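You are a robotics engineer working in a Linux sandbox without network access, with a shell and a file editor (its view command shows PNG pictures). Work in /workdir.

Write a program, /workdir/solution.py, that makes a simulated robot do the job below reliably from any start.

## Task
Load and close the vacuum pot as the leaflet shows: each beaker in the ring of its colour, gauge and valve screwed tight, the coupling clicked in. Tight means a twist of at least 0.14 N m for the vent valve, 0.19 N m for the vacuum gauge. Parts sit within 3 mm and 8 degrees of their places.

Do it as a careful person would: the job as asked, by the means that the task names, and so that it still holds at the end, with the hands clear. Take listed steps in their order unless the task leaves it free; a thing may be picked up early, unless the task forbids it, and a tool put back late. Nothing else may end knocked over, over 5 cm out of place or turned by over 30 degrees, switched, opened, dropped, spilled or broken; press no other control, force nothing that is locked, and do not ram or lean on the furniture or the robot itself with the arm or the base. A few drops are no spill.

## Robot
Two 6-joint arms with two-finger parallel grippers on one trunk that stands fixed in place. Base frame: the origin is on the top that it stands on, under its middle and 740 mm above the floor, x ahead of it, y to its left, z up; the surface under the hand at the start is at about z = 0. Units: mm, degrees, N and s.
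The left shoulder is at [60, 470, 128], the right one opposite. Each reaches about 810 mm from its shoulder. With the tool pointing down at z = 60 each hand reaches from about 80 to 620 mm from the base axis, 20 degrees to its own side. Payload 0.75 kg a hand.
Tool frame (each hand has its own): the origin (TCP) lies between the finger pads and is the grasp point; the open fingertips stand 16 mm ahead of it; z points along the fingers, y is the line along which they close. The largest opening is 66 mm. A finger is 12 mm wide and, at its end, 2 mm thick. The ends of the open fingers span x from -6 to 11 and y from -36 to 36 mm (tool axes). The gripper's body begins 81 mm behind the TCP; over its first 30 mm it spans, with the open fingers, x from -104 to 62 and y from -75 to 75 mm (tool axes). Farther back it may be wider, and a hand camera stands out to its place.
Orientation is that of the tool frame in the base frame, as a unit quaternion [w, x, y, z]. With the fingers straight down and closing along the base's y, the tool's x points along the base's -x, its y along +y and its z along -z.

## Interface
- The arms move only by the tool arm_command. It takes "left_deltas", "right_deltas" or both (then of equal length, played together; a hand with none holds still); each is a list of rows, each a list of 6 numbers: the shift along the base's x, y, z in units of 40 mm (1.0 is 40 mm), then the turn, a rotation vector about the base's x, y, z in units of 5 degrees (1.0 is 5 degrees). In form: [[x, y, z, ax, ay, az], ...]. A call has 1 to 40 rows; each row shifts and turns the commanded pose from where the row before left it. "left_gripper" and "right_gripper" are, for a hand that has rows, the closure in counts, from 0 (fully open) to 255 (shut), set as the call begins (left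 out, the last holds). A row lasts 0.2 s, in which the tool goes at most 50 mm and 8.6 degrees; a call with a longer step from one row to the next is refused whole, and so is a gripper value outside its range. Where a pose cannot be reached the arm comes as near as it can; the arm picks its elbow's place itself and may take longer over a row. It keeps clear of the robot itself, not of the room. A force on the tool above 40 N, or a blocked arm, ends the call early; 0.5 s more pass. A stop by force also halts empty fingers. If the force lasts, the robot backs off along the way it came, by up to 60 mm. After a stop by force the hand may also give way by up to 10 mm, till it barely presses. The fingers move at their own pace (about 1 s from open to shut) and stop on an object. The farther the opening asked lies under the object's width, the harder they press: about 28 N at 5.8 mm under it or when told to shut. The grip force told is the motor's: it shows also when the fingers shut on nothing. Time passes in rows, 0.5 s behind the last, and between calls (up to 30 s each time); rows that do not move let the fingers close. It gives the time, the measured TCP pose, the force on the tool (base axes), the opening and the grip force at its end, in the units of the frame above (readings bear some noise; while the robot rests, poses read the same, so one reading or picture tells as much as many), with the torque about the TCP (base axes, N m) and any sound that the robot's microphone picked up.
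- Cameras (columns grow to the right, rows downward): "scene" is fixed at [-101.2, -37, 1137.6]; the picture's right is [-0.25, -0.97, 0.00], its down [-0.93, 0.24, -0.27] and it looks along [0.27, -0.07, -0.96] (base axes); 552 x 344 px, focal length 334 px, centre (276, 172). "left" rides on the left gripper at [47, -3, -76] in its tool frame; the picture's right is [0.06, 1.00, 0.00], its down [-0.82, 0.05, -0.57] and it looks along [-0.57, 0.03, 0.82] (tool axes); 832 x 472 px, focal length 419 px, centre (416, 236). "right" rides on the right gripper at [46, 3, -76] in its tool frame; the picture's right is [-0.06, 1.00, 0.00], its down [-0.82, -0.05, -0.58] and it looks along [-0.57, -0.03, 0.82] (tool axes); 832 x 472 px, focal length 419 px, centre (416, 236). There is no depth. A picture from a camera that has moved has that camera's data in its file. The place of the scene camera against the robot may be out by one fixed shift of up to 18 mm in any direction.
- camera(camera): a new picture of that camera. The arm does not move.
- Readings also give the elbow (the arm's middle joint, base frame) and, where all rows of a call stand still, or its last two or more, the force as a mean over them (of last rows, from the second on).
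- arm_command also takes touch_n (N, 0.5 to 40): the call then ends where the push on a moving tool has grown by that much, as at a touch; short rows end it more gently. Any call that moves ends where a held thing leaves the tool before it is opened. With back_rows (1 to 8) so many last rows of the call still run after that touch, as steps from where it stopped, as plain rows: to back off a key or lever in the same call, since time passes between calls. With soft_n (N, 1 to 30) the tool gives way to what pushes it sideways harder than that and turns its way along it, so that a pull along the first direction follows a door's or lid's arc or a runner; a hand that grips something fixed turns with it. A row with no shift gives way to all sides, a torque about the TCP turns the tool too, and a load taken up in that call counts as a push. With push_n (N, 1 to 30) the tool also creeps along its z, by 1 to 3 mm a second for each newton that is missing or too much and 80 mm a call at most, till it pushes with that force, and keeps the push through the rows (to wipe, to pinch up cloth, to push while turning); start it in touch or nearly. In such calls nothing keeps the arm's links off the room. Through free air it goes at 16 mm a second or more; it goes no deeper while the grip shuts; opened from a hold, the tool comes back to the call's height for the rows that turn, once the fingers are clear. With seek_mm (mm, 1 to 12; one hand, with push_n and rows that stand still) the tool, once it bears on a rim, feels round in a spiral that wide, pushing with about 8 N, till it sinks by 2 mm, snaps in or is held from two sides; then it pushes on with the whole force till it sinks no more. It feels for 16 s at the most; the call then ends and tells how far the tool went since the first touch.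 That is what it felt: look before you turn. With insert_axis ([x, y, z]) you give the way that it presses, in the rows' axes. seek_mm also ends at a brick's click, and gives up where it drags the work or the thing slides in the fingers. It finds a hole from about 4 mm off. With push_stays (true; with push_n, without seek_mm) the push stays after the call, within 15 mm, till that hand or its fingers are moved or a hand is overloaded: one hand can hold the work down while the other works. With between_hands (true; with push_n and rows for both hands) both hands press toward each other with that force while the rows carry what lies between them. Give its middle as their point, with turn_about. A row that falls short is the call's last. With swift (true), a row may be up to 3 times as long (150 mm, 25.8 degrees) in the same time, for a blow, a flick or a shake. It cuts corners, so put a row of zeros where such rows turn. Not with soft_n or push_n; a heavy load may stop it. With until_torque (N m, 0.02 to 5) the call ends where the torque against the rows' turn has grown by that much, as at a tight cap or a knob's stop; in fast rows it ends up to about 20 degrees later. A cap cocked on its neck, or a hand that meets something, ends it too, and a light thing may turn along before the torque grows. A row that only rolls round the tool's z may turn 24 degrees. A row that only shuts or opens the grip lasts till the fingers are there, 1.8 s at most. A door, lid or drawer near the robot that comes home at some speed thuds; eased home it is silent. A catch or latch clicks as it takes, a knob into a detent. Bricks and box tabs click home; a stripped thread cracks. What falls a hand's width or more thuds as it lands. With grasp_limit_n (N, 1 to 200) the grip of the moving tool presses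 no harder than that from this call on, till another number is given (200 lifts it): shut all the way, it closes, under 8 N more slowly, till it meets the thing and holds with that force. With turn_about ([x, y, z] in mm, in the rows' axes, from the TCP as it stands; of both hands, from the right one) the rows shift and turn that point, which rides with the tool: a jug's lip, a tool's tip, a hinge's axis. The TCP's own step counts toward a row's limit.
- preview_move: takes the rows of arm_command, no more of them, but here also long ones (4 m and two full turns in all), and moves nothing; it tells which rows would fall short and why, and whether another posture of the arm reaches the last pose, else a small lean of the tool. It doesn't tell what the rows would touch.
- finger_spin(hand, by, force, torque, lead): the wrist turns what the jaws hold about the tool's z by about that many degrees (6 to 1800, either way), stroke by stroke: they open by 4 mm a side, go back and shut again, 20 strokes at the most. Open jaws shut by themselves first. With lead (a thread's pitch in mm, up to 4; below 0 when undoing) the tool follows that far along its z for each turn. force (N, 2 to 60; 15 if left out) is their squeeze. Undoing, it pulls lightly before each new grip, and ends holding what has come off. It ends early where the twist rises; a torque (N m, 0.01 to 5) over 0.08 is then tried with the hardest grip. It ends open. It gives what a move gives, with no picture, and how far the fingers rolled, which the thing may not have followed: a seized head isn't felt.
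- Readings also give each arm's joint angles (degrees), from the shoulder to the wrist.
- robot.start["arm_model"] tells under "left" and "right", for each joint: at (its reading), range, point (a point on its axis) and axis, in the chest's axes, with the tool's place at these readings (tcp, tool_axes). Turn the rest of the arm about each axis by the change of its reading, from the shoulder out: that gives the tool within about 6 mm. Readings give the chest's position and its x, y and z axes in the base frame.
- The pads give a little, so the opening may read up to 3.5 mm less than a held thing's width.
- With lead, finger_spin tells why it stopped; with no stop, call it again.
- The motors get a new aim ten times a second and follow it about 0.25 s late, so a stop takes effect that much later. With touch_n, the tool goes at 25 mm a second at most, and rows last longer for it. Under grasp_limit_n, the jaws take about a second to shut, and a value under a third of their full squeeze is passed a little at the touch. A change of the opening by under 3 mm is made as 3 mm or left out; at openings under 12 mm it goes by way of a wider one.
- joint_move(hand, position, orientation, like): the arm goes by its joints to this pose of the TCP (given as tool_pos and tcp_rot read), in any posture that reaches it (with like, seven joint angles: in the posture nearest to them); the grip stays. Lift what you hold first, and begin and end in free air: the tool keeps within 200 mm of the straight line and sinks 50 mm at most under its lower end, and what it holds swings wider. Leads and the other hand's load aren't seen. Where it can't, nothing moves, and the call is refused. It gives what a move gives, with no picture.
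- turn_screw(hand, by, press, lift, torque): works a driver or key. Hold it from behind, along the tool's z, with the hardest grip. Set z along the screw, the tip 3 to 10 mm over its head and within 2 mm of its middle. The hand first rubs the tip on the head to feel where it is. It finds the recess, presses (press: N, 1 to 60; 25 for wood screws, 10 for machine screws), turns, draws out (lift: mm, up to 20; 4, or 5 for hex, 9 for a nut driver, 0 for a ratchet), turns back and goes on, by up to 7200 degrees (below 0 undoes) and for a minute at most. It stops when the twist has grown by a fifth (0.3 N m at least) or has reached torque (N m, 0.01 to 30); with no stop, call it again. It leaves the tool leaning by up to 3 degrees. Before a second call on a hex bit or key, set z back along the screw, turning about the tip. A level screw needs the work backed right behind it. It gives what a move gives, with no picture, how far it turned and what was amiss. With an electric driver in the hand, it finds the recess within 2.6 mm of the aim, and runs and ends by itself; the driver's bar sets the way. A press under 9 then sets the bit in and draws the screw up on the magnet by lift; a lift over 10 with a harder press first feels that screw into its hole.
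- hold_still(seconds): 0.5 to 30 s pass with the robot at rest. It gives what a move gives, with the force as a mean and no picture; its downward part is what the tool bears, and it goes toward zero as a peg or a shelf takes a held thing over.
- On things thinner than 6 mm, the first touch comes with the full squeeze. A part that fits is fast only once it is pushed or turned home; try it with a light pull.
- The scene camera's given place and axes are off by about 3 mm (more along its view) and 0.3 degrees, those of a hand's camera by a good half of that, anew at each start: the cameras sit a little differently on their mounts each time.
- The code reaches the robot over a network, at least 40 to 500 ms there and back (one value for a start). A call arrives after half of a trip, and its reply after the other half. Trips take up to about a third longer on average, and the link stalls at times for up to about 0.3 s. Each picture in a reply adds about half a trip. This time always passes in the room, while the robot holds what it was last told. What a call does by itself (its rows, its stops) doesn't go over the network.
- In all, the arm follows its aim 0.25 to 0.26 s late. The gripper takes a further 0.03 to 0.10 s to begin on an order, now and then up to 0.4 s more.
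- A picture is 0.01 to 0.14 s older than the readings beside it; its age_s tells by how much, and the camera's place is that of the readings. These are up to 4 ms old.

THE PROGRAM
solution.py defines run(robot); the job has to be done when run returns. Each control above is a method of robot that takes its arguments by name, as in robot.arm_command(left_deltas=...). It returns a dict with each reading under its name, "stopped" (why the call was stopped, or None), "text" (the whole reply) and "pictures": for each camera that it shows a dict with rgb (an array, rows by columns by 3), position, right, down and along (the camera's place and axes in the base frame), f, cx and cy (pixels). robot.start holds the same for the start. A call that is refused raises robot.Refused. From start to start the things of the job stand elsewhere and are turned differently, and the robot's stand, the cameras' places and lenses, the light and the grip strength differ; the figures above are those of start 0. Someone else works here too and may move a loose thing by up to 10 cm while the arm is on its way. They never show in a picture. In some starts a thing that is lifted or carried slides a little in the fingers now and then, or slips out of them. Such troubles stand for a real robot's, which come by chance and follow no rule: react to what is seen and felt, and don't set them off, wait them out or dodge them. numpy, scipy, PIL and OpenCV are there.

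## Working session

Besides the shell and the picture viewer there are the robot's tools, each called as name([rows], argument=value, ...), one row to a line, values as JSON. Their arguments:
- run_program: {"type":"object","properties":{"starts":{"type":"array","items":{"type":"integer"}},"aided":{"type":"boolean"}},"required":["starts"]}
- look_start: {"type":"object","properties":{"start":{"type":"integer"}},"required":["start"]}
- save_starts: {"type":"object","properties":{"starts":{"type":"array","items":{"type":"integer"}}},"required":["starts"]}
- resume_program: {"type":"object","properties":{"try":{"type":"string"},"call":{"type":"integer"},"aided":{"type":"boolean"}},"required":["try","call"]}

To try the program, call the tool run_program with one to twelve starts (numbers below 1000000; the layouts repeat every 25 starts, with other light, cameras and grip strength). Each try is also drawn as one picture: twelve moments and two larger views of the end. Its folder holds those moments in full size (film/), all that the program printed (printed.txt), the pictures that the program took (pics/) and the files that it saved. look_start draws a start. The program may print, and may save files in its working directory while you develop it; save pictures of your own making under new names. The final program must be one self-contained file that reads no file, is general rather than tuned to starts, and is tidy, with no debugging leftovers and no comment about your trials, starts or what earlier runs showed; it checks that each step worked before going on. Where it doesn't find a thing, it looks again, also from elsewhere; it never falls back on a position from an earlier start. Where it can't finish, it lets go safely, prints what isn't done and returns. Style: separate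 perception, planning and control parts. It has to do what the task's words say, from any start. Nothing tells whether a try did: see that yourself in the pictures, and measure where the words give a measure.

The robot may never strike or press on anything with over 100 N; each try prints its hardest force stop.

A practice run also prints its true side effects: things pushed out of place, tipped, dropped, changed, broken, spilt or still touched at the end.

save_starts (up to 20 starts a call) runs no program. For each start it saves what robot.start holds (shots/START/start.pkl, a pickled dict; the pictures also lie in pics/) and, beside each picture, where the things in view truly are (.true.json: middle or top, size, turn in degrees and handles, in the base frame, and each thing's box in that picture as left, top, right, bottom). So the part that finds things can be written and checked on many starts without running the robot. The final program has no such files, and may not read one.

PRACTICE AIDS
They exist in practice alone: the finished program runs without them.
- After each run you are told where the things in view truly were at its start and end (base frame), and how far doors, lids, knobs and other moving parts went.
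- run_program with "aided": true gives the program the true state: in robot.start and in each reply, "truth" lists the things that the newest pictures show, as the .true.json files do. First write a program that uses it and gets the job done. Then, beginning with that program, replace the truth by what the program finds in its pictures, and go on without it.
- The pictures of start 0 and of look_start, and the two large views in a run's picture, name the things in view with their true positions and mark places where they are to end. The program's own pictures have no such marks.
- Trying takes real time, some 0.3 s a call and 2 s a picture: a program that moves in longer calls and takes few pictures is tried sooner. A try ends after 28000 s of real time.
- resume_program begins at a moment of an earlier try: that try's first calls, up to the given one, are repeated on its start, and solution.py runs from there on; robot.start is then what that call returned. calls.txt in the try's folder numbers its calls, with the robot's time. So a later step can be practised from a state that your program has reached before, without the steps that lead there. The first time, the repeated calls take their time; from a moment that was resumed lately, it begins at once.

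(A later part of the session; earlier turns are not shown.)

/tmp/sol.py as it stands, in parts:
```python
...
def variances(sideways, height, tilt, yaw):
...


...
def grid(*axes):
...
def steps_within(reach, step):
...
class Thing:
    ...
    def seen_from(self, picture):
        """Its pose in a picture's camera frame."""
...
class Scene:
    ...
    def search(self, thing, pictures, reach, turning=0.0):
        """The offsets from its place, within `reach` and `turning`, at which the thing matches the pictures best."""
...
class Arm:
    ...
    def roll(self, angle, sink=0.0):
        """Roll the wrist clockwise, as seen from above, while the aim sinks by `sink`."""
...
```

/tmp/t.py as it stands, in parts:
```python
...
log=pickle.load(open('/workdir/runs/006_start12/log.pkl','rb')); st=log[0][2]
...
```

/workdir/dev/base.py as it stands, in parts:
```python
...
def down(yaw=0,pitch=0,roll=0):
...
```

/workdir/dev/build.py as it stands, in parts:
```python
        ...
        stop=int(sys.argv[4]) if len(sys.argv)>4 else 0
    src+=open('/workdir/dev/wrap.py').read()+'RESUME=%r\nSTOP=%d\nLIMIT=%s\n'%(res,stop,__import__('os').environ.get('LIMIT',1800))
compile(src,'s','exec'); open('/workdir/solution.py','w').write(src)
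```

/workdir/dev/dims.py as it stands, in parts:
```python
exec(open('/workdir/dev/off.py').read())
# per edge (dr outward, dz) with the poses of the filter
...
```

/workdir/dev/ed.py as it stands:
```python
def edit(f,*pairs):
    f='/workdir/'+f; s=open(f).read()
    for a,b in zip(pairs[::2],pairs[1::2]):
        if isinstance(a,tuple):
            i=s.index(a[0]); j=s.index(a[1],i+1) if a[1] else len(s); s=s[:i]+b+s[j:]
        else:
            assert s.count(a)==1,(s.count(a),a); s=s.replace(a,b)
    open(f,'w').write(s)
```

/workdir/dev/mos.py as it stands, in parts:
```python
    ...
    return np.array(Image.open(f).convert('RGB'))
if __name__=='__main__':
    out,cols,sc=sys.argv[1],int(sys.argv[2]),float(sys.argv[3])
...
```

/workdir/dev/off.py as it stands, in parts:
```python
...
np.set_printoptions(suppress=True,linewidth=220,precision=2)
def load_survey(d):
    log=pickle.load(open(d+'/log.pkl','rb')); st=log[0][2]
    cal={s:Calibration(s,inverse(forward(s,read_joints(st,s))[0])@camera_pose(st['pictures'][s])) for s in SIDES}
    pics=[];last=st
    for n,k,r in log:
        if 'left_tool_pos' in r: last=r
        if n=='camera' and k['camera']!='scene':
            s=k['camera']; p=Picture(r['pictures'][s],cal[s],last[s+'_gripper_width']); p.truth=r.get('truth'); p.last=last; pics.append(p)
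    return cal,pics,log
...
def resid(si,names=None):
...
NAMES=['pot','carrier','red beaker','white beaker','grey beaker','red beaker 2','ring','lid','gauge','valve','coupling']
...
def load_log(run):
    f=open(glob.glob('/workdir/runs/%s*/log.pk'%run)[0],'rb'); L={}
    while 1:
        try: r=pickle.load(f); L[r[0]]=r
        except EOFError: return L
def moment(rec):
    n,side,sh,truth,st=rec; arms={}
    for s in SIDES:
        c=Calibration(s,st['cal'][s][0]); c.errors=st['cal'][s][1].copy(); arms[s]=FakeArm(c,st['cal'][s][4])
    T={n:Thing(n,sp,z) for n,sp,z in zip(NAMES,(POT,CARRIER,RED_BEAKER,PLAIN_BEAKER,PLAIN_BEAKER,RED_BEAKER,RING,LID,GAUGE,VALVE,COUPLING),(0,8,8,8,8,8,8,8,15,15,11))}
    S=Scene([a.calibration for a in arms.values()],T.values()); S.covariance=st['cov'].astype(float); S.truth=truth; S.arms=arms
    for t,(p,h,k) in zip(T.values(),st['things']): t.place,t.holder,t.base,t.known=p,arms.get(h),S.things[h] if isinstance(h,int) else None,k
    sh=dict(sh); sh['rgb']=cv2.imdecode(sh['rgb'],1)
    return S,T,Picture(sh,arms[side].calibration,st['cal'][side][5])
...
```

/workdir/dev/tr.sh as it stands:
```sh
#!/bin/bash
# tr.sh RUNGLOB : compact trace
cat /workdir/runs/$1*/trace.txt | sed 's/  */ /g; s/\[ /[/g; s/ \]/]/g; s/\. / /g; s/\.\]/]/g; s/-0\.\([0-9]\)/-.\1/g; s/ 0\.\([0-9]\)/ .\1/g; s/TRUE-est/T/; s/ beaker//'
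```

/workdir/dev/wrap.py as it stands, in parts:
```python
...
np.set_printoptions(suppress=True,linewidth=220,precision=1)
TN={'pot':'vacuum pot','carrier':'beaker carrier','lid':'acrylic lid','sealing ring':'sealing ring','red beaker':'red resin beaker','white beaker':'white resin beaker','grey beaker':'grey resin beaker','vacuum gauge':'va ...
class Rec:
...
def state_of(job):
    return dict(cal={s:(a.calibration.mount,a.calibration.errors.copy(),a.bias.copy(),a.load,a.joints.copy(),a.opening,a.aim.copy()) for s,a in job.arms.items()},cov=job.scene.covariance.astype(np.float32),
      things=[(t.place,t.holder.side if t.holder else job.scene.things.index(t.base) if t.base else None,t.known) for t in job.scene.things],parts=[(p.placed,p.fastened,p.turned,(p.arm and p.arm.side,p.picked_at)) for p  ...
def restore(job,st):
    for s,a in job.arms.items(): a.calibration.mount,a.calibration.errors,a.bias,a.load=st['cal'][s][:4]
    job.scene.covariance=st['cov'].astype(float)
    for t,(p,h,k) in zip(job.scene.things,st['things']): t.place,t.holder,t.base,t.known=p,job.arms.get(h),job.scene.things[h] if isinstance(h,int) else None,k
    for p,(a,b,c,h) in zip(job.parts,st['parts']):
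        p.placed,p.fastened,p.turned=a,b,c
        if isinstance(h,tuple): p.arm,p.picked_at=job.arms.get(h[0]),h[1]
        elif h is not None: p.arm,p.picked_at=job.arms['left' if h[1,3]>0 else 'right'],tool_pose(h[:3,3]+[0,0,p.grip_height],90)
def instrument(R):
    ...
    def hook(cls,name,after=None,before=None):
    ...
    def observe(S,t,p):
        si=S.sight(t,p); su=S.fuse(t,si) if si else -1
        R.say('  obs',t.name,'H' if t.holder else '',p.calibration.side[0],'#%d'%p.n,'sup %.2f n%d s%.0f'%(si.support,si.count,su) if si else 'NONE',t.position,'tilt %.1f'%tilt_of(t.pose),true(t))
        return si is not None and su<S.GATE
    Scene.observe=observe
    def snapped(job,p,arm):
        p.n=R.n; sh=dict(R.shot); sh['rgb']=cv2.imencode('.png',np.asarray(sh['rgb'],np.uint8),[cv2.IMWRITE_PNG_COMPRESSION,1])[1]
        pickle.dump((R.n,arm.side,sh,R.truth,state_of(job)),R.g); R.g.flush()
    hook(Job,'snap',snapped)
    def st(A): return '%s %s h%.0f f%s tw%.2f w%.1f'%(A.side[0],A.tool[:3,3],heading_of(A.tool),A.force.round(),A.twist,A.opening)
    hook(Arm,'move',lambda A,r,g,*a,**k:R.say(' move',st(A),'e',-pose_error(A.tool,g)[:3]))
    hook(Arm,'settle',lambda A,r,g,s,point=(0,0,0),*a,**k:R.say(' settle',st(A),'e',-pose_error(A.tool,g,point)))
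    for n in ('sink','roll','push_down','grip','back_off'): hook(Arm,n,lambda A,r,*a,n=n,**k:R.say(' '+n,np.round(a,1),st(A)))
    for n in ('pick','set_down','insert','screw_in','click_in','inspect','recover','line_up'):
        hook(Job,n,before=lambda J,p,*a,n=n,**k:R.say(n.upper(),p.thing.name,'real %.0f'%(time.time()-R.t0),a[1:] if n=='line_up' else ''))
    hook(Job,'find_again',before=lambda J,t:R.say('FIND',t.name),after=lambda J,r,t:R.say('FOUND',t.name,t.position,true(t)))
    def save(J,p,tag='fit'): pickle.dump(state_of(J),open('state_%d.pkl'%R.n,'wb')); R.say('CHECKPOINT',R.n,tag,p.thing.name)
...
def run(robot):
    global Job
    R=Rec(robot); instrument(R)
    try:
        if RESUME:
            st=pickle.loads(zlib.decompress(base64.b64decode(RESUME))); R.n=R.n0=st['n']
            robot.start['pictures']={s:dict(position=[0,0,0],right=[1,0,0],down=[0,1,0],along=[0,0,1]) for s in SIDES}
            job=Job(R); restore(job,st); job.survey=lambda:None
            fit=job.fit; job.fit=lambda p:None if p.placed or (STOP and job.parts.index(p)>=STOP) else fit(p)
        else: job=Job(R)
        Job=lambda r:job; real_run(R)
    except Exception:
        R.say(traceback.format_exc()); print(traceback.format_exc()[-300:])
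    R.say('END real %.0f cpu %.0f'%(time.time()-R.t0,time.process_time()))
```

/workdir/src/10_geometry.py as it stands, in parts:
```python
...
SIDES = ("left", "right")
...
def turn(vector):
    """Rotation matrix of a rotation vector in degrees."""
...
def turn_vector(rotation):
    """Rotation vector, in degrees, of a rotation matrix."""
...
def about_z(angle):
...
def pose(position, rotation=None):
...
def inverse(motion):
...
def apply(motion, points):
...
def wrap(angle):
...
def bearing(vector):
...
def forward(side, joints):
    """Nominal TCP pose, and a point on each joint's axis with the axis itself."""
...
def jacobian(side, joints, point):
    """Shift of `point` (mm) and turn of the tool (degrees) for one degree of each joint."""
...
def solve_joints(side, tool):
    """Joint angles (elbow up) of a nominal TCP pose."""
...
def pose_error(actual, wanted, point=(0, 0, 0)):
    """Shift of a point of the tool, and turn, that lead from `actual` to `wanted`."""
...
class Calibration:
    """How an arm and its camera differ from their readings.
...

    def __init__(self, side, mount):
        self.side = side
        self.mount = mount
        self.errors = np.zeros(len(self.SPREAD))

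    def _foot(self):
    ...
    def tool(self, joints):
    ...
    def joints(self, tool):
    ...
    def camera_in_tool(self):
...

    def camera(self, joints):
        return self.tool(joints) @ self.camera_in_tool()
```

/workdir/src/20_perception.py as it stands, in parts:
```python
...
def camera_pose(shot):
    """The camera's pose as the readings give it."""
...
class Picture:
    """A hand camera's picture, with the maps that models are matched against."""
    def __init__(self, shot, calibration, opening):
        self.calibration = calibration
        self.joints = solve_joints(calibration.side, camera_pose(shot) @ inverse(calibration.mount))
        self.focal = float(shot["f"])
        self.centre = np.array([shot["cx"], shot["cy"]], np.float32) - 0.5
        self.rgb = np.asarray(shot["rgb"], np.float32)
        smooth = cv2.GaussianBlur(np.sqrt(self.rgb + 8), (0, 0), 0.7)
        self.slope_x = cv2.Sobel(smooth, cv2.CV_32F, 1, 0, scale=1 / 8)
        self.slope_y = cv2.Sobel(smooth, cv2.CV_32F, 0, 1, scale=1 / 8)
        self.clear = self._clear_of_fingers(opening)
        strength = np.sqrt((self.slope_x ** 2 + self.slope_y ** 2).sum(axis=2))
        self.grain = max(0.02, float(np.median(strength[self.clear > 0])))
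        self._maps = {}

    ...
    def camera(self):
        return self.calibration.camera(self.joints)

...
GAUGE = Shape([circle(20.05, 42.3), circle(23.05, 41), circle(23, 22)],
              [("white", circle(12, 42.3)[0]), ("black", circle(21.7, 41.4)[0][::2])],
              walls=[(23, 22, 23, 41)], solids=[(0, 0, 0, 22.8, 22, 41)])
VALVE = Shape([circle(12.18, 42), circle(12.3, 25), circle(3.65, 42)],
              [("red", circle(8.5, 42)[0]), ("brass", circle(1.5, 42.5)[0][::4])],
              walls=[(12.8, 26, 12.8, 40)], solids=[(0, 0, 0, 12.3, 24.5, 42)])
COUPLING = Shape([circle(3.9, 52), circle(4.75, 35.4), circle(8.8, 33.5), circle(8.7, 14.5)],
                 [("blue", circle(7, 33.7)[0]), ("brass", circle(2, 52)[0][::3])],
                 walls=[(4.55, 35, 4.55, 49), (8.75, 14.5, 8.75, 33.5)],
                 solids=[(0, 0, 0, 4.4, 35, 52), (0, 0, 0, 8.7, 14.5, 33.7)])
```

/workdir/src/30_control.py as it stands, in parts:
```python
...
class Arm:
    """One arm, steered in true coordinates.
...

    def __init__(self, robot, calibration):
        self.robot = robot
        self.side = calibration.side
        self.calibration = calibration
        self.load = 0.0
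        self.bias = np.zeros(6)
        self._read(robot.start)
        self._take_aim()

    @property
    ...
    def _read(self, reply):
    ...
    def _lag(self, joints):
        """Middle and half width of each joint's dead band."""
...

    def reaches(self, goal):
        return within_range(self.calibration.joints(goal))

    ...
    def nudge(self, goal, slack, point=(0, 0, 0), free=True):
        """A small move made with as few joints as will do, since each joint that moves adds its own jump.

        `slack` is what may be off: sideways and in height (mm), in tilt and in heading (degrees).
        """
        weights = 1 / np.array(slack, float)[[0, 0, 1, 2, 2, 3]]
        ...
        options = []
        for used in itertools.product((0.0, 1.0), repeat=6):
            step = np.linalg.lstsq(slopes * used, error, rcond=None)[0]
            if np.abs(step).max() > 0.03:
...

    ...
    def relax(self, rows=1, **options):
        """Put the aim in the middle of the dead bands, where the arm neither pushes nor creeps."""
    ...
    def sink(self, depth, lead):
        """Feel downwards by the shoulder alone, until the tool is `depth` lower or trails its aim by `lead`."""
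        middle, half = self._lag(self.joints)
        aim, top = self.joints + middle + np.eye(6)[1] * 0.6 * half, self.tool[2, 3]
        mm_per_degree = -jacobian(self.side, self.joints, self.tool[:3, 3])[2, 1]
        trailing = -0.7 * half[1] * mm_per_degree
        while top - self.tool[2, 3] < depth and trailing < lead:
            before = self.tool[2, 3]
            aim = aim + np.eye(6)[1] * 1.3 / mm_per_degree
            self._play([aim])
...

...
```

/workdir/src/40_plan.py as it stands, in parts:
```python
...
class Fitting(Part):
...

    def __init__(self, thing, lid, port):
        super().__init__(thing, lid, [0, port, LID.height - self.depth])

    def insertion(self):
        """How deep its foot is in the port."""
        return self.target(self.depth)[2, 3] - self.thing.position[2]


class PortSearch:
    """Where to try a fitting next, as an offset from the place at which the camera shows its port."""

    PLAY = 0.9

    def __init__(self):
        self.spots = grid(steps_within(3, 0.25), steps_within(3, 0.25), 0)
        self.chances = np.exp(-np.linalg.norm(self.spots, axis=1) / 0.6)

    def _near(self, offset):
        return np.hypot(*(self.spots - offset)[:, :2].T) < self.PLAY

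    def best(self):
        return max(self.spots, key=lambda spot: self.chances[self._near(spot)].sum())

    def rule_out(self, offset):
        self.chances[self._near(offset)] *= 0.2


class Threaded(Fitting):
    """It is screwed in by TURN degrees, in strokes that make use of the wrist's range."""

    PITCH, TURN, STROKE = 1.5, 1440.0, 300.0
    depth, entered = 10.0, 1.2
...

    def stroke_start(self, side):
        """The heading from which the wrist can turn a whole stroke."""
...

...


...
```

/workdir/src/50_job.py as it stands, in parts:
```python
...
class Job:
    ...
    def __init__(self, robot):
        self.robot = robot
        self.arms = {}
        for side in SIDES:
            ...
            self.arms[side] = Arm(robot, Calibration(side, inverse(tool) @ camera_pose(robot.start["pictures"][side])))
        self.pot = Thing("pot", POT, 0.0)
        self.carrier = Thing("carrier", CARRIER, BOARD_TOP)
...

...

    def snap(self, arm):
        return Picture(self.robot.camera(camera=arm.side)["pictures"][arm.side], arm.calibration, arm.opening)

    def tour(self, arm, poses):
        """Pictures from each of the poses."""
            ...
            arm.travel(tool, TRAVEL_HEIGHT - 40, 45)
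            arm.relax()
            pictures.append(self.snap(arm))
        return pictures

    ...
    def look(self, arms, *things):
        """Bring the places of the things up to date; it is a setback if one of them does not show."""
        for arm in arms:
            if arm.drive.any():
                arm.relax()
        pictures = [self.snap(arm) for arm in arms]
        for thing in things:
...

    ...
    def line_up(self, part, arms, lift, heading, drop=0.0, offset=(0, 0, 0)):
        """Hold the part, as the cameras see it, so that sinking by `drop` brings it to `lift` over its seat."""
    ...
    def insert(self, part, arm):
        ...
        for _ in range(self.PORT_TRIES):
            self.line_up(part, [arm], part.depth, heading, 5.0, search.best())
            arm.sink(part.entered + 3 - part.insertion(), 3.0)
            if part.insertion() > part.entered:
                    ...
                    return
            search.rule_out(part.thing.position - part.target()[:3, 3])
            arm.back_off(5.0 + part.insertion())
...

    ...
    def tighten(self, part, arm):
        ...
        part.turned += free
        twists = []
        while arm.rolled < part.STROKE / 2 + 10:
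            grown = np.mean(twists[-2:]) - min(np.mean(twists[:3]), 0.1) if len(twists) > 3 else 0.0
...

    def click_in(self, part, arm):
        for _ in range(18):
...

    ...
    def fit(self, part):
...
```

```bash
cd /workdir; cat > /tmp/e.py <<'E'
exec(open('/workdir/dev/ed.py').read())
edit('src/10_geometry.py',
'''    def __init__(self, side, mount):
        self.side = side
        self.mount = mount
        self.errors = np.zeros(len(self.SPREAD))
''','''    def __init__(self, side):
        self.side = side
        self.mount, self.mount_readings = np.eye(4), 0
        self.errors = np.zeros(len(self.SPREAD))

    def read_mount(self, joints, camera):
        """Average the camera's nominal place on the tool over readings taken together."""
        self.mount_readings += 1
        step = pose_error(self.mount, inverse(forward(self.side, joints)[0]) @ camera) / self.mount_readings
        self.mount = pose(self.mount[:3, 3] + step[:3], turn(step[3:]) @ self.mount[:3, :3])

    def joints_behind(self, camera):
        """The joint readings that go with a reading of the camera's pose."""
        return solve_joints(self.side, camera @ inverse(self.mount))
''',
'''    def camera(self, joints):
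        return self.tool(joints) @ self.camera_in_tool()''','''    def camera(self, reading):
        return self.tool(self.joints_behind(reading)) @ self.camera_in_tool()''')
edit('src/20_perception.py',
"        self.joints = solve_joints(calibration.side, camera_pose(shot) @ inverse(calibration.mount))\n","        self.reading = camera_pose(shot)\n",
"self.calibration.camera(self.joints)","self.calibration.camera(self.reading)")
edit('src/30_control.py',
'''    def __init__(self, robot, calibration):
        self.robot = robot
        self.side = calibration.side
        self.calibration = calibration
''','''    def __init__(self, robot, side):
        self.robot = robot
        self.side = side
        self.calibration = Calibration(side)
''',
'''        self._read(robot.start)
''','''        self._read(robot.start)
        self.calibration.read_mount(self.joints, camera_pose(robot.start["pictures"][side]))
''',
"    def reaches(self, goal):",'''    def snap(self):
        """A picture from the arm at rest, whose camera pose is also the best reading of the joints."""
        if self.drive.any():
            self.relax()
        shot = self.robot.camera(camera=self.side)["pictures"][self.side]
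        self.calibration.read_mount(self.joints, camera_pose(shot))
        self.joints = self.calibration.joints_behind(camera_pose(shot))
        return Picture(shot, self.calibration, self.opening)

    def reaches(self, goal):''',
'''        for used in itertools.product((0.0, 1.0), repeat=6):
''','''        for used in itertools.product(*[(0.0, 1.0)] * 5, [float(abs(error[5]) > 0.5)]):
''',
("        middle, half = self._lag(self.joints)\n        aim, top","            before = self.tool[2, 3]"),
'''        middle, half = self._lag(self.joints)
        aim, top = self.aim.copy(), self.tool[2, 3]
        aim[1] = self.joints[1] + middle[1] + 0.8 * half[1]
        mm_per_degree = -jacobian(self.side, self.joints, self.tool[:3, 3])[2, 1]
        trailing = -0.5 * half[1] * mm_per_degree
        while top - self.tool[2, 3] < depth and trailing < lead:
''')
edit('src/50_job.py',
('''        self.arms = {}''','''        self.pot ='''),'''        self.arms = {side: Arm(robot, side) for side in SIDES}
''',
"        self.robot = robot\n","",
("    def snap(self, arm):","    def tour("),"",
'''            arm.relax()
            pictures.append(self.snap(arm))''','''            pictures.append(arm.snap())''',
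'''        for arm in arms:
            if arm.drive.any():
                arm.relax()
        pictures = [self.snap(arm) for arm in arms]''','''        pictures = [arm.snap() for arm in arms]''',
'''            self.line_up(part, [arm], part.depth, heading, 5.0, search.best())
''','''            self.line_up(part, [arm], part.depth, heading, 5.0, search.aim())
''',
"search.rule_out(","search.missed(",
)
edit('src/40_plan.py',
("class PortSearch:","class Threaded"),'''class PortSearch:
    """Where to try a fitting next, as an offset from the place at which the camera shows its port."""

    PLAY = 0.9

    def __init__(self):
        self.spots = grid(steps_within(3, 0.25), steps_within(3, 0.25), 0)
        self.chances = np.exp(-np.linalg.norm(self.spots, axis=1) / 0.6)
        self.swerves = [np.zeros(3)]

    def _near(self, offset):
        return np.hypot(*(self.spots - offset)[:, :2].T) < self.PLAY

    def aim(self):
        """The likeliest spot, less what the arm tends to swerve on its way down."""
        return max(self.spots, key=lambda spot: self.chances[self._near(spot)].sum()) - np.mean(self.swerves, axis=0)

    def missed(self, landing):
        self.swerves.append((landing - self.aim()) * [1, 1, 0])
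        self.chances[self._near(landing)] *= 0.2


''')
edit('dev/wrap.py',
"def snapped(job,p,arm):\n        p.n=R.n;","def snapped(arm,p):\n        job=R.job; p.n=R.n;","hook(Job,'snap',snapped)","hook(Arm,'snap',snapped)",
"a.aim.copy()) for","a.aim.copy(),a.calibration.mount_readings) for",
"a.calibration.mount,a.calibration.errors,a.bias,a.load=st['cal'][s][:4]","a.calibration.mount,a.calibration.errors,a.bias,a.load=st['cal'][s][:4]; a.calibration.mount_readings=(st['cal'][s]+(1,))[7]",
"        Job=lambda r:job;","        R.job=job; Job=lambda r:job;")
edit('dev/off.py',
"c=Calibration(s,st['cal'][s][0]);","c=mkcal(s,st['cal'][s][0]);",
"def load_survey(d):","def mkcal(s,m):\n    c=Calibration(s); c.mount=m; return c\ndef load_survey(d):")
E
python /tmp/e.py; sed -i 's/{s:Calibration(s,/{s:mkcal(s,/' dev/off.py
cat > dev/bias.py <<'E'
exec(open('/workdir/dev/off.py').read())
# free-fit offsets at pre-grasp views: (towards camera, lateral, up) of top and foot
def pregrasp(runs):
    out=[]
    for run in runs:
        for d in sorted(glob.glob('/workdir/runs/%s*'%run)):
            if not os.path.exists(d+'/log.pk'): continue
            L=load_log(d.split('/')[-1])
            for k,rec in L.items():
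                st=rec[4]
                if rec[1]!='right': continue
                c=mkcal('right',st['cal']['right'][0]); c.errors=st['cal']['right'][1]; tcp=c.tool(st['cal']['right'][4])[:3,3]
                for i in (8,9,10):
                    pl,h,kn=st['things'][i]
                    if h is None and kn and np.linalg.norm(tcp-pl[:3,3]-[0,0,36])<13: out.append((d[-12:],k,NAMES[i],rec))
    return out
def report(items):
    R={}
    for d,k,n,rec in items:
        S,T,p=moment(rec); t=T[n]; t.shape={'gauge':GAUGE,'valve':VALVE,'coupling':COUPLING}[n]; se=t.seen_from(p)
        si=S.fit(t,p,se,variances(3,3,0.3,1),3.5); o=inverse(se)@si.seen; eye=inverse(se)[:3,3]; Rz=about_z(bearing(eye))
        top=Rz.T@(apply(o,[0,0,42])-[0,0,42]); si2=S.fit(t,p,se,variances(3,3,3,1),3.5); o2=inverse(se)@si2.seen; tl=Rz.T@turn_vector(o2[:3,:3])
        print(d,k,n,'sup %.2f'%si.support,'top',top,'| free tilt',tl[:2],'foot',Rz.T@o2[:3,3],'|',resid(S.fit(t,p,se,variances(.2,.01,.01,1),3.5)))
if __name__=='__main__': report(pregrasp(sys.argv[1:]))
E
export OMP_NUM_THREADS=1 OPENBLAS_NUM_THREADS=1; python dev/bias.py 035 036
```

```text
035_start113 506 gauge sup 0.95 top [-0.14  0.09 -0.21] | free tilt [0.08 0.24] foot [-0.3   0.15 -0.18] | 0:60/60 -0.04~0.04 1:69/69 +0.00~0.07 2:23/27 +0.09~0.11 3:8/9 +0.02~0.11 4:9/9 -0.01~0.04
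036_start113 508 gauge sup 0.95 top [-0.01  0.21 -0.25] | free tilt [0.04 0.24] foot [-0.17  0.25 -0.22] | 0:60/60 -0.02~0.04 1:69/69 +0.03~0.07 2:24/27 +0.05~0.15 3:8/9 +0.01~0.09 4:9/9 -0.04~0.07
036_start113 760 valve sup 0.87 top [ 0.29 -0.07  0.58] | free tilt [-0.11 -0.36] foot [ 0.47 -0.15  0.41] | 0:32/36 -0.11~0.06 1:16/16 -0.16~0.23 2:24/24 -0.03~0.13 3:7/7 +0.03~0.16 4:7/7 +0.08~0.05
```

```bash
cd /workdir; sed -i 's/circle(12.18, 42), circle(12.3, 25)/circle(12.3, 42), circle(12.3, 24.7)/' src/20_perception.py; dev/tr.sh 037 | cut -c1-140 | awk '$1>=880' | head -20
```

```text
880 1106 roll [2 0] r [208.1 32.2 138.9] h-85 f[1 -1 2] tw0.31 w24.3
881 1108 grip [36] r [208.6 32.5 138.9] h-85 f[2 6 1] tw0.01 w36.2
882 1111 roll [-311.9] r [208.6 32.4 139.7] h-134 f[4 12 4] tw0.01 w36.2
884 1112 obs vent valve r #884 sup .79 n91 s0 [208.7 32.4 102.5] tilt .6 T [-9.5 -3.2 -.5] y0 t0 z102
893 1121 settle r [208 32.4 140.6] h-136 f[6 22 3] tw-.02 w36.2 e [-.4 .3 .7 .3 -.4 .7]
894 1123 grip [0 200] r [208 32.1 140.7] h-136 f[3 9 1] tw0.01 w24.3
895 1124 move r [208 32 140.7] h-136 f[1 4 2] tw-.02 w24.3 e [0 -.1 3]
896 1125 roll [4 0] r [208 32.1 140.7] h-139 f[0 -3 1] tw0.09 w24.3
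897 1126 roll [4 0] r [208.1 32.1 140.7] h-142 f[0 -3 -0] tw0.29 w24.0
898 1126 roll [4 0] r [208.2 32.1 140.7] h-147 f[0 -5 1] tw0.28 w24.0
899 1127 roll [4 0] r [208.2 32.2 140.7] h-150 f[0 -5 0] tw0.37 w24.3
899 1127 Traceback (most recent call last):
 File "solution.py", line 1730, in run
 Job=lambda r:job; real_run(R)
 ~~~~~~~~^^^
 File "solution.py", line 1637, in run
 job.run()
 ~~~~~~~^^
 File "solution.py", line 1631, in run
 self.fit(part)
```

```bash
cd /workdir; cat > /tmp/e.py <<'E'
exec(open('/workdir/dev/ed.py').read())
edit('src/40_plan.py',"1.5, 1440.0, 300.0","1.5, 1440.0, 320.0",
"    def stroke_start(self",'''    def __init__(self, thing, lid, port):
        super().__init__(thing, lid, port)
        self.twists = []

    def tightness(self):
        """The last twists felt, beyond the friction of the first ones, as a multiple of what counts as tight."""
        if len(self.twists) < 2:
            return 0.0
        friction = np.median(self.twists[:5]) if len(self.twists) > 4 else 0.15
        return (np.mean(self.twists[-2:]) - min(friction, 0.15)) / self.tight

    def stroke_start(self''')
edit('src/50_job.py',
("        twists = []\n","    def click_in"),'''        while part.tightness() < 1.45 and arm.rolled < part.STROKE / 2 + 5:
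            step = 2.0 if part.tightness() > 0.4 else 4.0
            arm.roll(step, part.PITCH * step / 360)
            part.turned += step
            part.twists.append(arm.twist)
        return part.tightness() >= 1.45

''')
E
python /tmp/e.py; LIMIT=450 python dev/build.py dev 036 768
```

```text
(no output)
```

resume_program(try="runs/036_start113", call=768, aided=true)

```text
start 113: the program ran to its end; ended at 1343 s after 325 calls; force stops 0; side effects: vp coupling is still touched; picture: runs/038_start113/film.png
truly, at the start (base frame, mm): vacuum pot middle [202.0, -32.0, 37.0], turned -88.0 degrees; beaker carrier middle [70.0, 166.0, 37.0], turned -88.0 degrees; red resin beaker middle [236.0, -311.0, 34.0], turned -90.0 degrees; red resin beaker middle [236.0, -239.0, 34.0], turned -90.0 degrees; grey resin beaker middle [164.0, -239.0, 34.0], turned -90.0 degrees; white resin beaker middle [164.0, -311.0, 34.0], turned -90.0 degrees; sealing ring middle [200.0, -275.0, 14.0], turned -90.0 degrees; acrylic lid middle [203.0, 289.0, 30.0], turned -88.0 degrees; vacuum gauge middle [35.0, -265.0, 36.0], turned -90.0 degrees; vent valve middle [35.0, -190.0, 36.0], turned -90.0 degrees; hose coupling middle [35.0, -340.0, 37.0], turned -90.0 degrees; vacuum pot leaflet middle [439.0, -7.0, 133.0], turned -87.0 degrees; vacuum lid board middle [145.0, 237.0, 4.0], turned -88.0 degrees; beaker board middle [150.0, -275.0, 13.0], turned -90.0 degrees
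truly, at the end (base frame, mm): vacuum pot middle [202.0, -32.0, 37.0], turned -88.0 degrees; beaker carrier middle [202.0, -33.0, 37.0], turned -88.0 degrees; red resin beaker middle [173.0, -65.0, 38.0], turned -84.0 degrees; grey resin beaker middle [234.0, -63.0, 38.0], turned -17.0 degrees; white resin beaker middle [170.0, -4.0, 38.0], turned -7.0 degrees; sealing ring middle [202.0, -32.0, 75.0], turned -86.0 degrees; acrylic lid middle [202.0, -31.0, 90.0], turned -87.0 degrees; vacuum gauge middle [202.0, -31.0, 123.0], turned 5.0 degrees; vent valve middle [199.0, 29.0, 123.0], turned -6.0 degrees; hose coupling middle [37.0, -348.0, 48.0], turned -106.0 degrees; beaker board middle [153.0, -275.0, 13.0], turned -90.0 degrees; vacuum lid board middle [145.0, 237.0, 4.0], turned -88.0 degrees; vacuum pot leaflet middle [439.0, -7.0, 133.0], turned -87.0 degrees
Setback: the thread of the vent valve does not take.
Setback: the hose coupling does not click in.
Setback: the hose coupling is not where it was.
Setback: the hose coupling is not where it was.
Setback: the hose coupling is not where it was.
Setback: the hose coupling is not where it was.
Setback: the hose coupling is not where it was.
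Setback: the hose coupling is not where it was.
Setback: the hose coupling is not where it was.
Giving up: the hose coupling could not be fitted. Not done: hose coupling
```

```bash
cd /workdir; dev/tr.sh 038 | grep -vE "obs pot|grip| move|roll \[[24] " | cut -c1-130 | awk '$1<=1075' | sed -n '5,125p'
```

```text
774 977 obs vent valve H r #774 sup .88 n57 s7 [209.1 31.2 170] tilt 1.2 T [-9.7 -3.4 .1] y0 t2 z170
774 977 obs lid r #774 sup .89 n246 s1 [210.6 -28.4 68.1] tilt .1 T [-9.6 -3.7 -.1] y-0 t0 z68
777 982 obs vent valve H r #777 sup .89 n57 s-1 [207.9 31.5 116.5] tilt .4 T [-8.8 -3.5 -1] y0 t0 z116
777 982 obs lid r #777 sup .85 n118 s1 [210.4 -28.4 68.1] tilt .1 T [-9.4 -3.6 -.1] y-0 t0 z68
788 993 sink [8.7 3] r [208.8 32 146.5] h-177 f[1 3 4] tw-.01 w24.8
790 994 obs vent valve H r #790 sup .93 n56 s3 [208.7 32 109.8] tilt .5 T [-9.6 -3.2 .2] y0 t0 z110
790 994 CHECKPOINT 790 screw_in vent valve
790 994 SCREW_IN vent valve real 27 
793 1001 roll [266.4 1.1] r [209.7 33.5 148] h-83 f[5 18 10] tw0.04 w25.4
795 1002 obs vent valve H r #795 sup .76 n58 s5 [211.1 33.4 110.9] tilt 2.7 T [-9.4 -2.6 .1] y0 t2 z111
796 1006 roll [-276.4] r [209.7 34.1 149] h-167 f[4 14 5] tw-.02 w25.4
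797 1008 SETBACK the thread of the vent valve does not take
797 1008 RECOVER vent valve real 41 
799 1010 back_off [12] r [209.9 33.8 162.6] h-167 f[5 19 3] tw0.00 w24.8
799 1010 CHECKPOINT 799 insert vent valve
799 1010 INSERT vent valve real 43 
799 1010 LINE_UP vent valve real 43 (10.0, 182.45731814185893, 5.0, array([0., 0., 0]))
802 1012 obs vent valve H r #802 sup .93 n56 s4 [208.8 32.9 119.2] tilt .9 T [-9.6 -3.6 .8] y0 t1 z120
802 1012 obs lid r #802 sup .80 n127 s4 [211.2 -28.2 68.1] tilt .1 T [-9.2 -2.8 -.1] y0 t0 z68
812 1023 settle r [209.3 31.6 153.2] h-177 f[2 4 5] tw0.02 w24.8 e [-.2 .1 -.7 -.1 -.1 .1]
814 1024 obs vent valve H r #814 sup .96 n56 s1 [208.5 32 115.6] tilt .4 T [-9.4 -3.9 .4] y0 t0 z116
814 1024 obs lid r #814 sup .85 n123 s2 [211.1 -27.9 68.1] tilt .1 T [-9.1 -3.2 -.1] y0 t0 z68
822 1033 sink [7.9 3] r [209.3 32 144.4] h-177 f[-5 -21 -5] tw0.01 w24.8
824 1034 obs vent valve H r #824 sup .95 n57 s2 [208.1 31.9 107.8] tilt .6 T [-9.1 -3.1 .2] y0 t0 z108
824 1034 CHECKPOINT 824 screw_in vent valve
824 1034 SCREW_IN vent valve real 66 
827 1041 roll [266.2 1.1] r [208.2 32.6 142.5] h-83 f[3 14 8] tw0.06 w25.4
829 1042 obs vent valve H r #829 sup .86 n57 s7 [208.8 31.8 106.3] tilt .6 T [-9.7 -2.6 .7] y0 t0 z107
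831 1048 roll [-319.8] r [208.7 32.2 142.9] h-124 f[3 5 1] tw0.00 w36.2
833 1049 obs vent valve r #833 sup .80 n91 s1 [208.8 32.3 107.1] tilt .6 T [-9.7 -3.2 -.1] y0 t0 z107
835 1052 settle r [208.7 32.4 145] h-124 f[-6 -20 -6] tw0.03 w36.2 e [0.2 .3 .2 -.2 -.5 2.5]
838 1058 roll [319.4 1.3] r [208.4 32.5 142.3] h-82 f[4 16 8] tw0.07 w24.6
840 1063 roll [-319.6] r [208.3 33.7 143.6] h-124 f[2 8 2] tw0.02 w35.6
842 1064 obs vent valve r #842 sup .86 n91 s4 [208.8 32.4 105.8] tilt .5 T [-9.7 -3.3 .2] y0 t0 z106
852 1074 settle r [208.6 32.6 142.9] h-123 f[1 3 1] tw-.01 w35.6 e [-0 .3 -.7 .1 -1 3]
855 1080 roll [319.7 1.3] r [207.9 32.6 139] h-83 f[-0 -2 -0] tw0.04 w25.1
857 1085 roll [-319.7] r [208 32.9 139.7] h-123 f[1 4 1] tw-.03 w36.2
859 1086 obs vent valve r #859 sup .85 n91 s6 [208.8 32.1 104.1] tilt .5 T [-9.6 -3 -.1] y0 t0 z104
860 1088 settle r [208.5 32.3 141] h-124 f[-4 -10 -7] tw-.01 w36.2 e [-0 .4 -1.2 .7 -.3 2.6]
863 1094 roll [319.7 1.3] r [208 33.2 137.5] h-83 f[-0 -1 -0] tw0.02 w24.6
865 1098 roll [-319.6] r [208.5 33.6 137.8] h-124 f[4 12 4] tw-.01 w35.6
867 1099 obs vent valve r #867 sup .82 n91 s9 [208.8 32.2 102.5] tilt .9 T [-9.5 -3 .5] y0 t0 z103
868 1101 settle r [208.1 32 142.4] h-124 f[-6 -20 -6] tw0.00 w35.6 e [-.2 .1 1.6 .3 -.6 2.8]
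871 1106 roll [155 .6] r [208.3 32.3 141.3] h82 f[1 1 2] tw0.02 w24.8
896 1128 INSPECT vent valve real 161 
899 1131 obs vent valve r #899 sup .84 n91 s5 [208.4 32.3 102.4] tilt .8 T [-9.5 -3.1 -.4] y0 t0 z102
899 1131 obs lid r #899 sup .81 n231 s4 [211.6 -28.1 68.1] tilt .1 T [-9.6 -2.9 -.1] y0 t0 z68
899 1131 PLACED vent valve .3 .0
899 1131 CHECKPOINT 899 fit hose coupling
899 1131 PICK hose coupling real 164 
905 1142 obs hose coupling r #905 sup .83 n108 s0 [44.6 -336.9 11] tilt .0 T [-9.6 -3.1 -0] y0 t0 z11
909 1144 obs hose coupling r #909 sup .87 n107 s-2 [44.5 -337 11] tilt .0 T [-9.5 -3 -0] y0 t0 z11
911 1148 settle r [44.5 -332.5 88.4] h87 f[1 6 -5] tw0.04 w31.9 e [0.4 .6 -.2 -.2 .2 .4]
914 1150 obs hose coupling r #914 sup .80 n102 s7 [44.7 -337.2 11.1] tilt .0 T [-9.7 -2.8 -.1] y0 t0 z11
917 1154 settle r [43.8 -333.3 43.4] h87 f[1 0 -2] tw-.05 w31.9 e [-.5 -.1 -.1 -.6 .2 .2]
919 1158 CHECKPOINT 919 insert hose coupling
919 1158 INSERT hose coupling real 181 
919 1158 LINE_UP hose coupling real 181 (14.0, 77.95981758422636, 5.0, array([0., 0., 0]))
923 1165 obs hose coupling H r #923 sup .70 n61 s4 [214.6 -86.3 166.4] tilt .5 T [-9.6 -3.4 -.9] y0 t1 z166
923 1165 obs lid r #923 sup .57 n219 s16 [212.8 -28 68.1] tilt .1 T [-10.8 -3 -.1] y1 t0 z68
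926 1170 obs hose coupling H r #926 sup .74 n61 s0 [215.6 -86.5 119.1] tilt 1.3 T [-9.4 -3 -.1] y0 t2 z119
926 1170 obs lid r #926 sup .81 n150 s13 [211.8 -27.9 68.1] tilt .1 T [-9.8 -3.2 -.1] y0 t0 z68
928 1173 settle r [214.9 -84.2 149.9] h78 f[-2 -7 -1] tw0.03 w16.2 e [-.2 .3 .3 .1 0 .1]
930 1174 obs hose coupling H r #930 sup .75 n61 s-0 [215.1 -86.2 116.9] tilt 1.1 T [-9.9 -2.3 .1] y0 t2 z117
930 1174 obs lid r #930 sup .78 n166 s7 [211.8 -27.9 68.1] tilt .1 T [-9.7 -3.1 -.1] y0 t0 z68
935 1180 settle r [214.8 -84.5 149.6] h78 f[3 7 1] tw0.03 w16.2 e [-.3 -0 .1 .1 0 .2]
937 1181 obs hose coupling H r #937 sup .78 n63 s0 [214.7 -87.3 117.3] tilt .8 T [-9.5 -3.3 -.8] y0 t1 z117
937 1181 obs lid r #937 sup .72 n163 s6 [211.7 -27.7 68] tilt .1 T [-9.7 -3.3 -0] y0 t0 z68
945 1190 sink [10.6 3] r [215.5 -82.6 144.5] h78 f[-3 -9 4] tw0.01 w16.2
948 1193 back_off [5] r [216 -81.2 150.7] h78 f[5 12 0] tw-.02 w16.2
948 1193 LINE_UP hose coupling real 225 (14.0, 77.95981758422636, 5.0, array([-.4, -.9, 0]))
951 1195 obs hose coupling H r #951 sup .77 n62 s0 [214.9 -86.8 118.3] tilt 1.2 T [-9.7 -2.7 -.8] y0 t2 z118
951 1195 obs lid r #951 sup .73 n183 s5 [211.5 -27.8 68] tilt .1 T [-9.5 -3.2 -0] y0 t0 z68
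966 1210 settle r [214.7 -85.1 149.6] h78 f[-1 1 0] tw-.01 w16.2 e [0.3 .1 .2 -.1 -.1 .3]
968 1211 obs hose coupling H r #968 sup .72 n60 s1 [214.7 -88.2 117.2] tilt .7 T [-9.5 -2.5 -.2] y0 t1 z117
968 1211 obs lid r #968 sup .78 n164 s5 [211.7 -27.8 68] tilt .1 T [-9.7 -3.2 -0] y0 t0 z68
976 1220 sink [10.6 3] r [215.3 -83.4 144.3] h78 f[-2 -6 6] tw0.02 w16.2
980 1224 back_off [5.1] r [215.1 -82.4 150.7] h78 f[2 8 -3] tw-.01 w16.2
980 1224 LINE_UP hose coupling real 264 (14.0, 77.95981758422636, 5.0, array([-.4, -1.4, 0]))
983 1226 obs hose coupling H r #983 sup .79 n63 s2 [215.9 -86.7 117] tilt 1.6 T [-9.5 -2.7 -.5] y0 t2 z116
983 1226 obs lid r #983 sup .78 n185 s4 [211.5 -27.8 68] tilt .0 T [-9.5 -3.2 0] y0 t0 z68
985 1229 settle r [214.2 -85.9 149.7] h78 f[-1 -4 -3] tw0.03 w16.2 e [-.3 -.1 .6 .1 -.1 -0]
987 1230 obs hose coupling H r #987 sup .79 n61 s-0 [214 -89 117.6] tilt .8 T [-8.9 -2.7 -1.1] y0 t1 z117
987 1230 obs lid r #987 sup .73 n140 s4 [211.8 -27.9 68] tilt .0 T [-9.8 -3.1 0] y1 t0 z68
997 1240 sink [11.1 3] r [214.9 -84.5 140.6] h78 f[1 -0 6] tw-.02 w16.5
999 1241 obs hose coupling H r #999 sup .77 n64 s-0 [214.6 -88.4 108.5] tilt .2 T [-9.6 -2.7 -.5] y0 t0 z108
999 1241 CHECKPOINT 999 click_in hose coupling
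999 1241 CLICK_IN hose coupling real 294 
1000 1243 push_down [2] r [214.9 -84.4 140.6] h78 f[-0 1 2] tw0.00 w16.2
1001 1244 push_down [2] r [215 -84.3 140.5] h78 f[3 8 8] tw0.02 w16.5
1002 1245 push_down [2] r [214.8 -84.1 139.6] h78 f[4 7 11] tw0.02 w16.5
1003 1246 push_down [2] r [214.9 -84.3 137.9] h78 f[2 6 8] tw-.01 w16.5
1004 1247 push_down [2] r [214.9 -84.5 136.6] h78 f[3 8 10] tw0.00 w16.5
1005 1248 push_down [2] r [214.8 -84.5 135.5] h78 f[3 8 14] tw-.03 w16.5
1006 1249 push_down [2] r [214.9 -84.1 135.2] h78 f[2 8 15] tw-.02 w16.5
1007 1250 push_down [2] r [215.1 -83.7 134.9] h78 f[4 9 17] tw-.01 w16.5
1008 1251 push_down [2] r [215.2 -83.4 134.8] h78 f[2 6 17] tw0.00 w16.5
1009 1252 push_down [2] r [215.2 -83.5 134.5] h78 f[3 8 20] tw0.00 w16.5
1010 1252 push_down [2] r [215.3 -83.4 134.4] h78 f[2 7 22] tw0.01 w16.5
1011 1253 push_down [2] r [215.3 -83.3 134.3] h78 f[2 6 22] tw-.06 w16.5
1012 1254 push_down [2] r [215.6 -83 133] h78 f[3 6 23] tw-.01 w16.7
1013 1255 push_down [2] r [215.7 -82.9 131.9] h78 f[2 7 24] tw-.04 w16.5
1014 1256 push_down [2] r [215.5 -82.7 130.7] h78 f[1 5 23] tw-.04 w16.5
1015 1257 push_down [2] r [215.5 -82.5 129.5] h78 f[3 6 25] tw-.02 w16.5
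1016 1258 push_down [2] r [215.7 -82.4 128.7] h78 f[3 6 27] tw-.02 w16.5
1017 1259 push_down [2] r [215.6 -82.4 128.4] h78 f[3 7 30] tw-.05 w16.5
1017 1259 SETBACK the hose coupling does not click in
1017 1259 RECOVER hose coupling real 323 
1021 1262 back_off [12] r [215 -82 133.2] h78 f[2 5 -8] tw-.01 w16.5
1021 1262 CHECKPOINT 1021 insert hose coupling
1021 1262 INSERT hose coupling real 330 
1021 1262 LINE_UP hose coupling real 330 (14.0, 78.04032650393835, 5.0, array([0., 0., 0]))
1024 1265 obs hose coupling H r #1024 NONE [214.2 -85.2 117.2] tilt 1.2 T [-9 -4.3 4.8] y0 t5 z122
1024 1265 obs hose coupling H r #1024 NONE [214.2 -85.2 117.2] tilt 1.2 T [-9 -4.3 4.8] y0 t5 z122
1024 1265 SETBACK the hose coupling is not where it was
1024 1265 RECOVER hose coupling real 336 
1027 1269 back_off [12] r [213.9 -81.8 160.1] h78 f[2 6 -4] tw0.06 w16.5
1027 1269 CHECKPOINT 1027 insert hose coupling
1027 1269 INSERT hose coupling real 343 
1027 1269 LINE_UP hose coupling real 343 (14.0, 78.04032650393835, 5.0, array([0., 0., 0]))
1030 1271 obs hose coupling H r #1030 NONE [214.1 -86.7 117.7] tilt 1.2 T [-9.9 -3.7 4.8] y0 t5 z123
```

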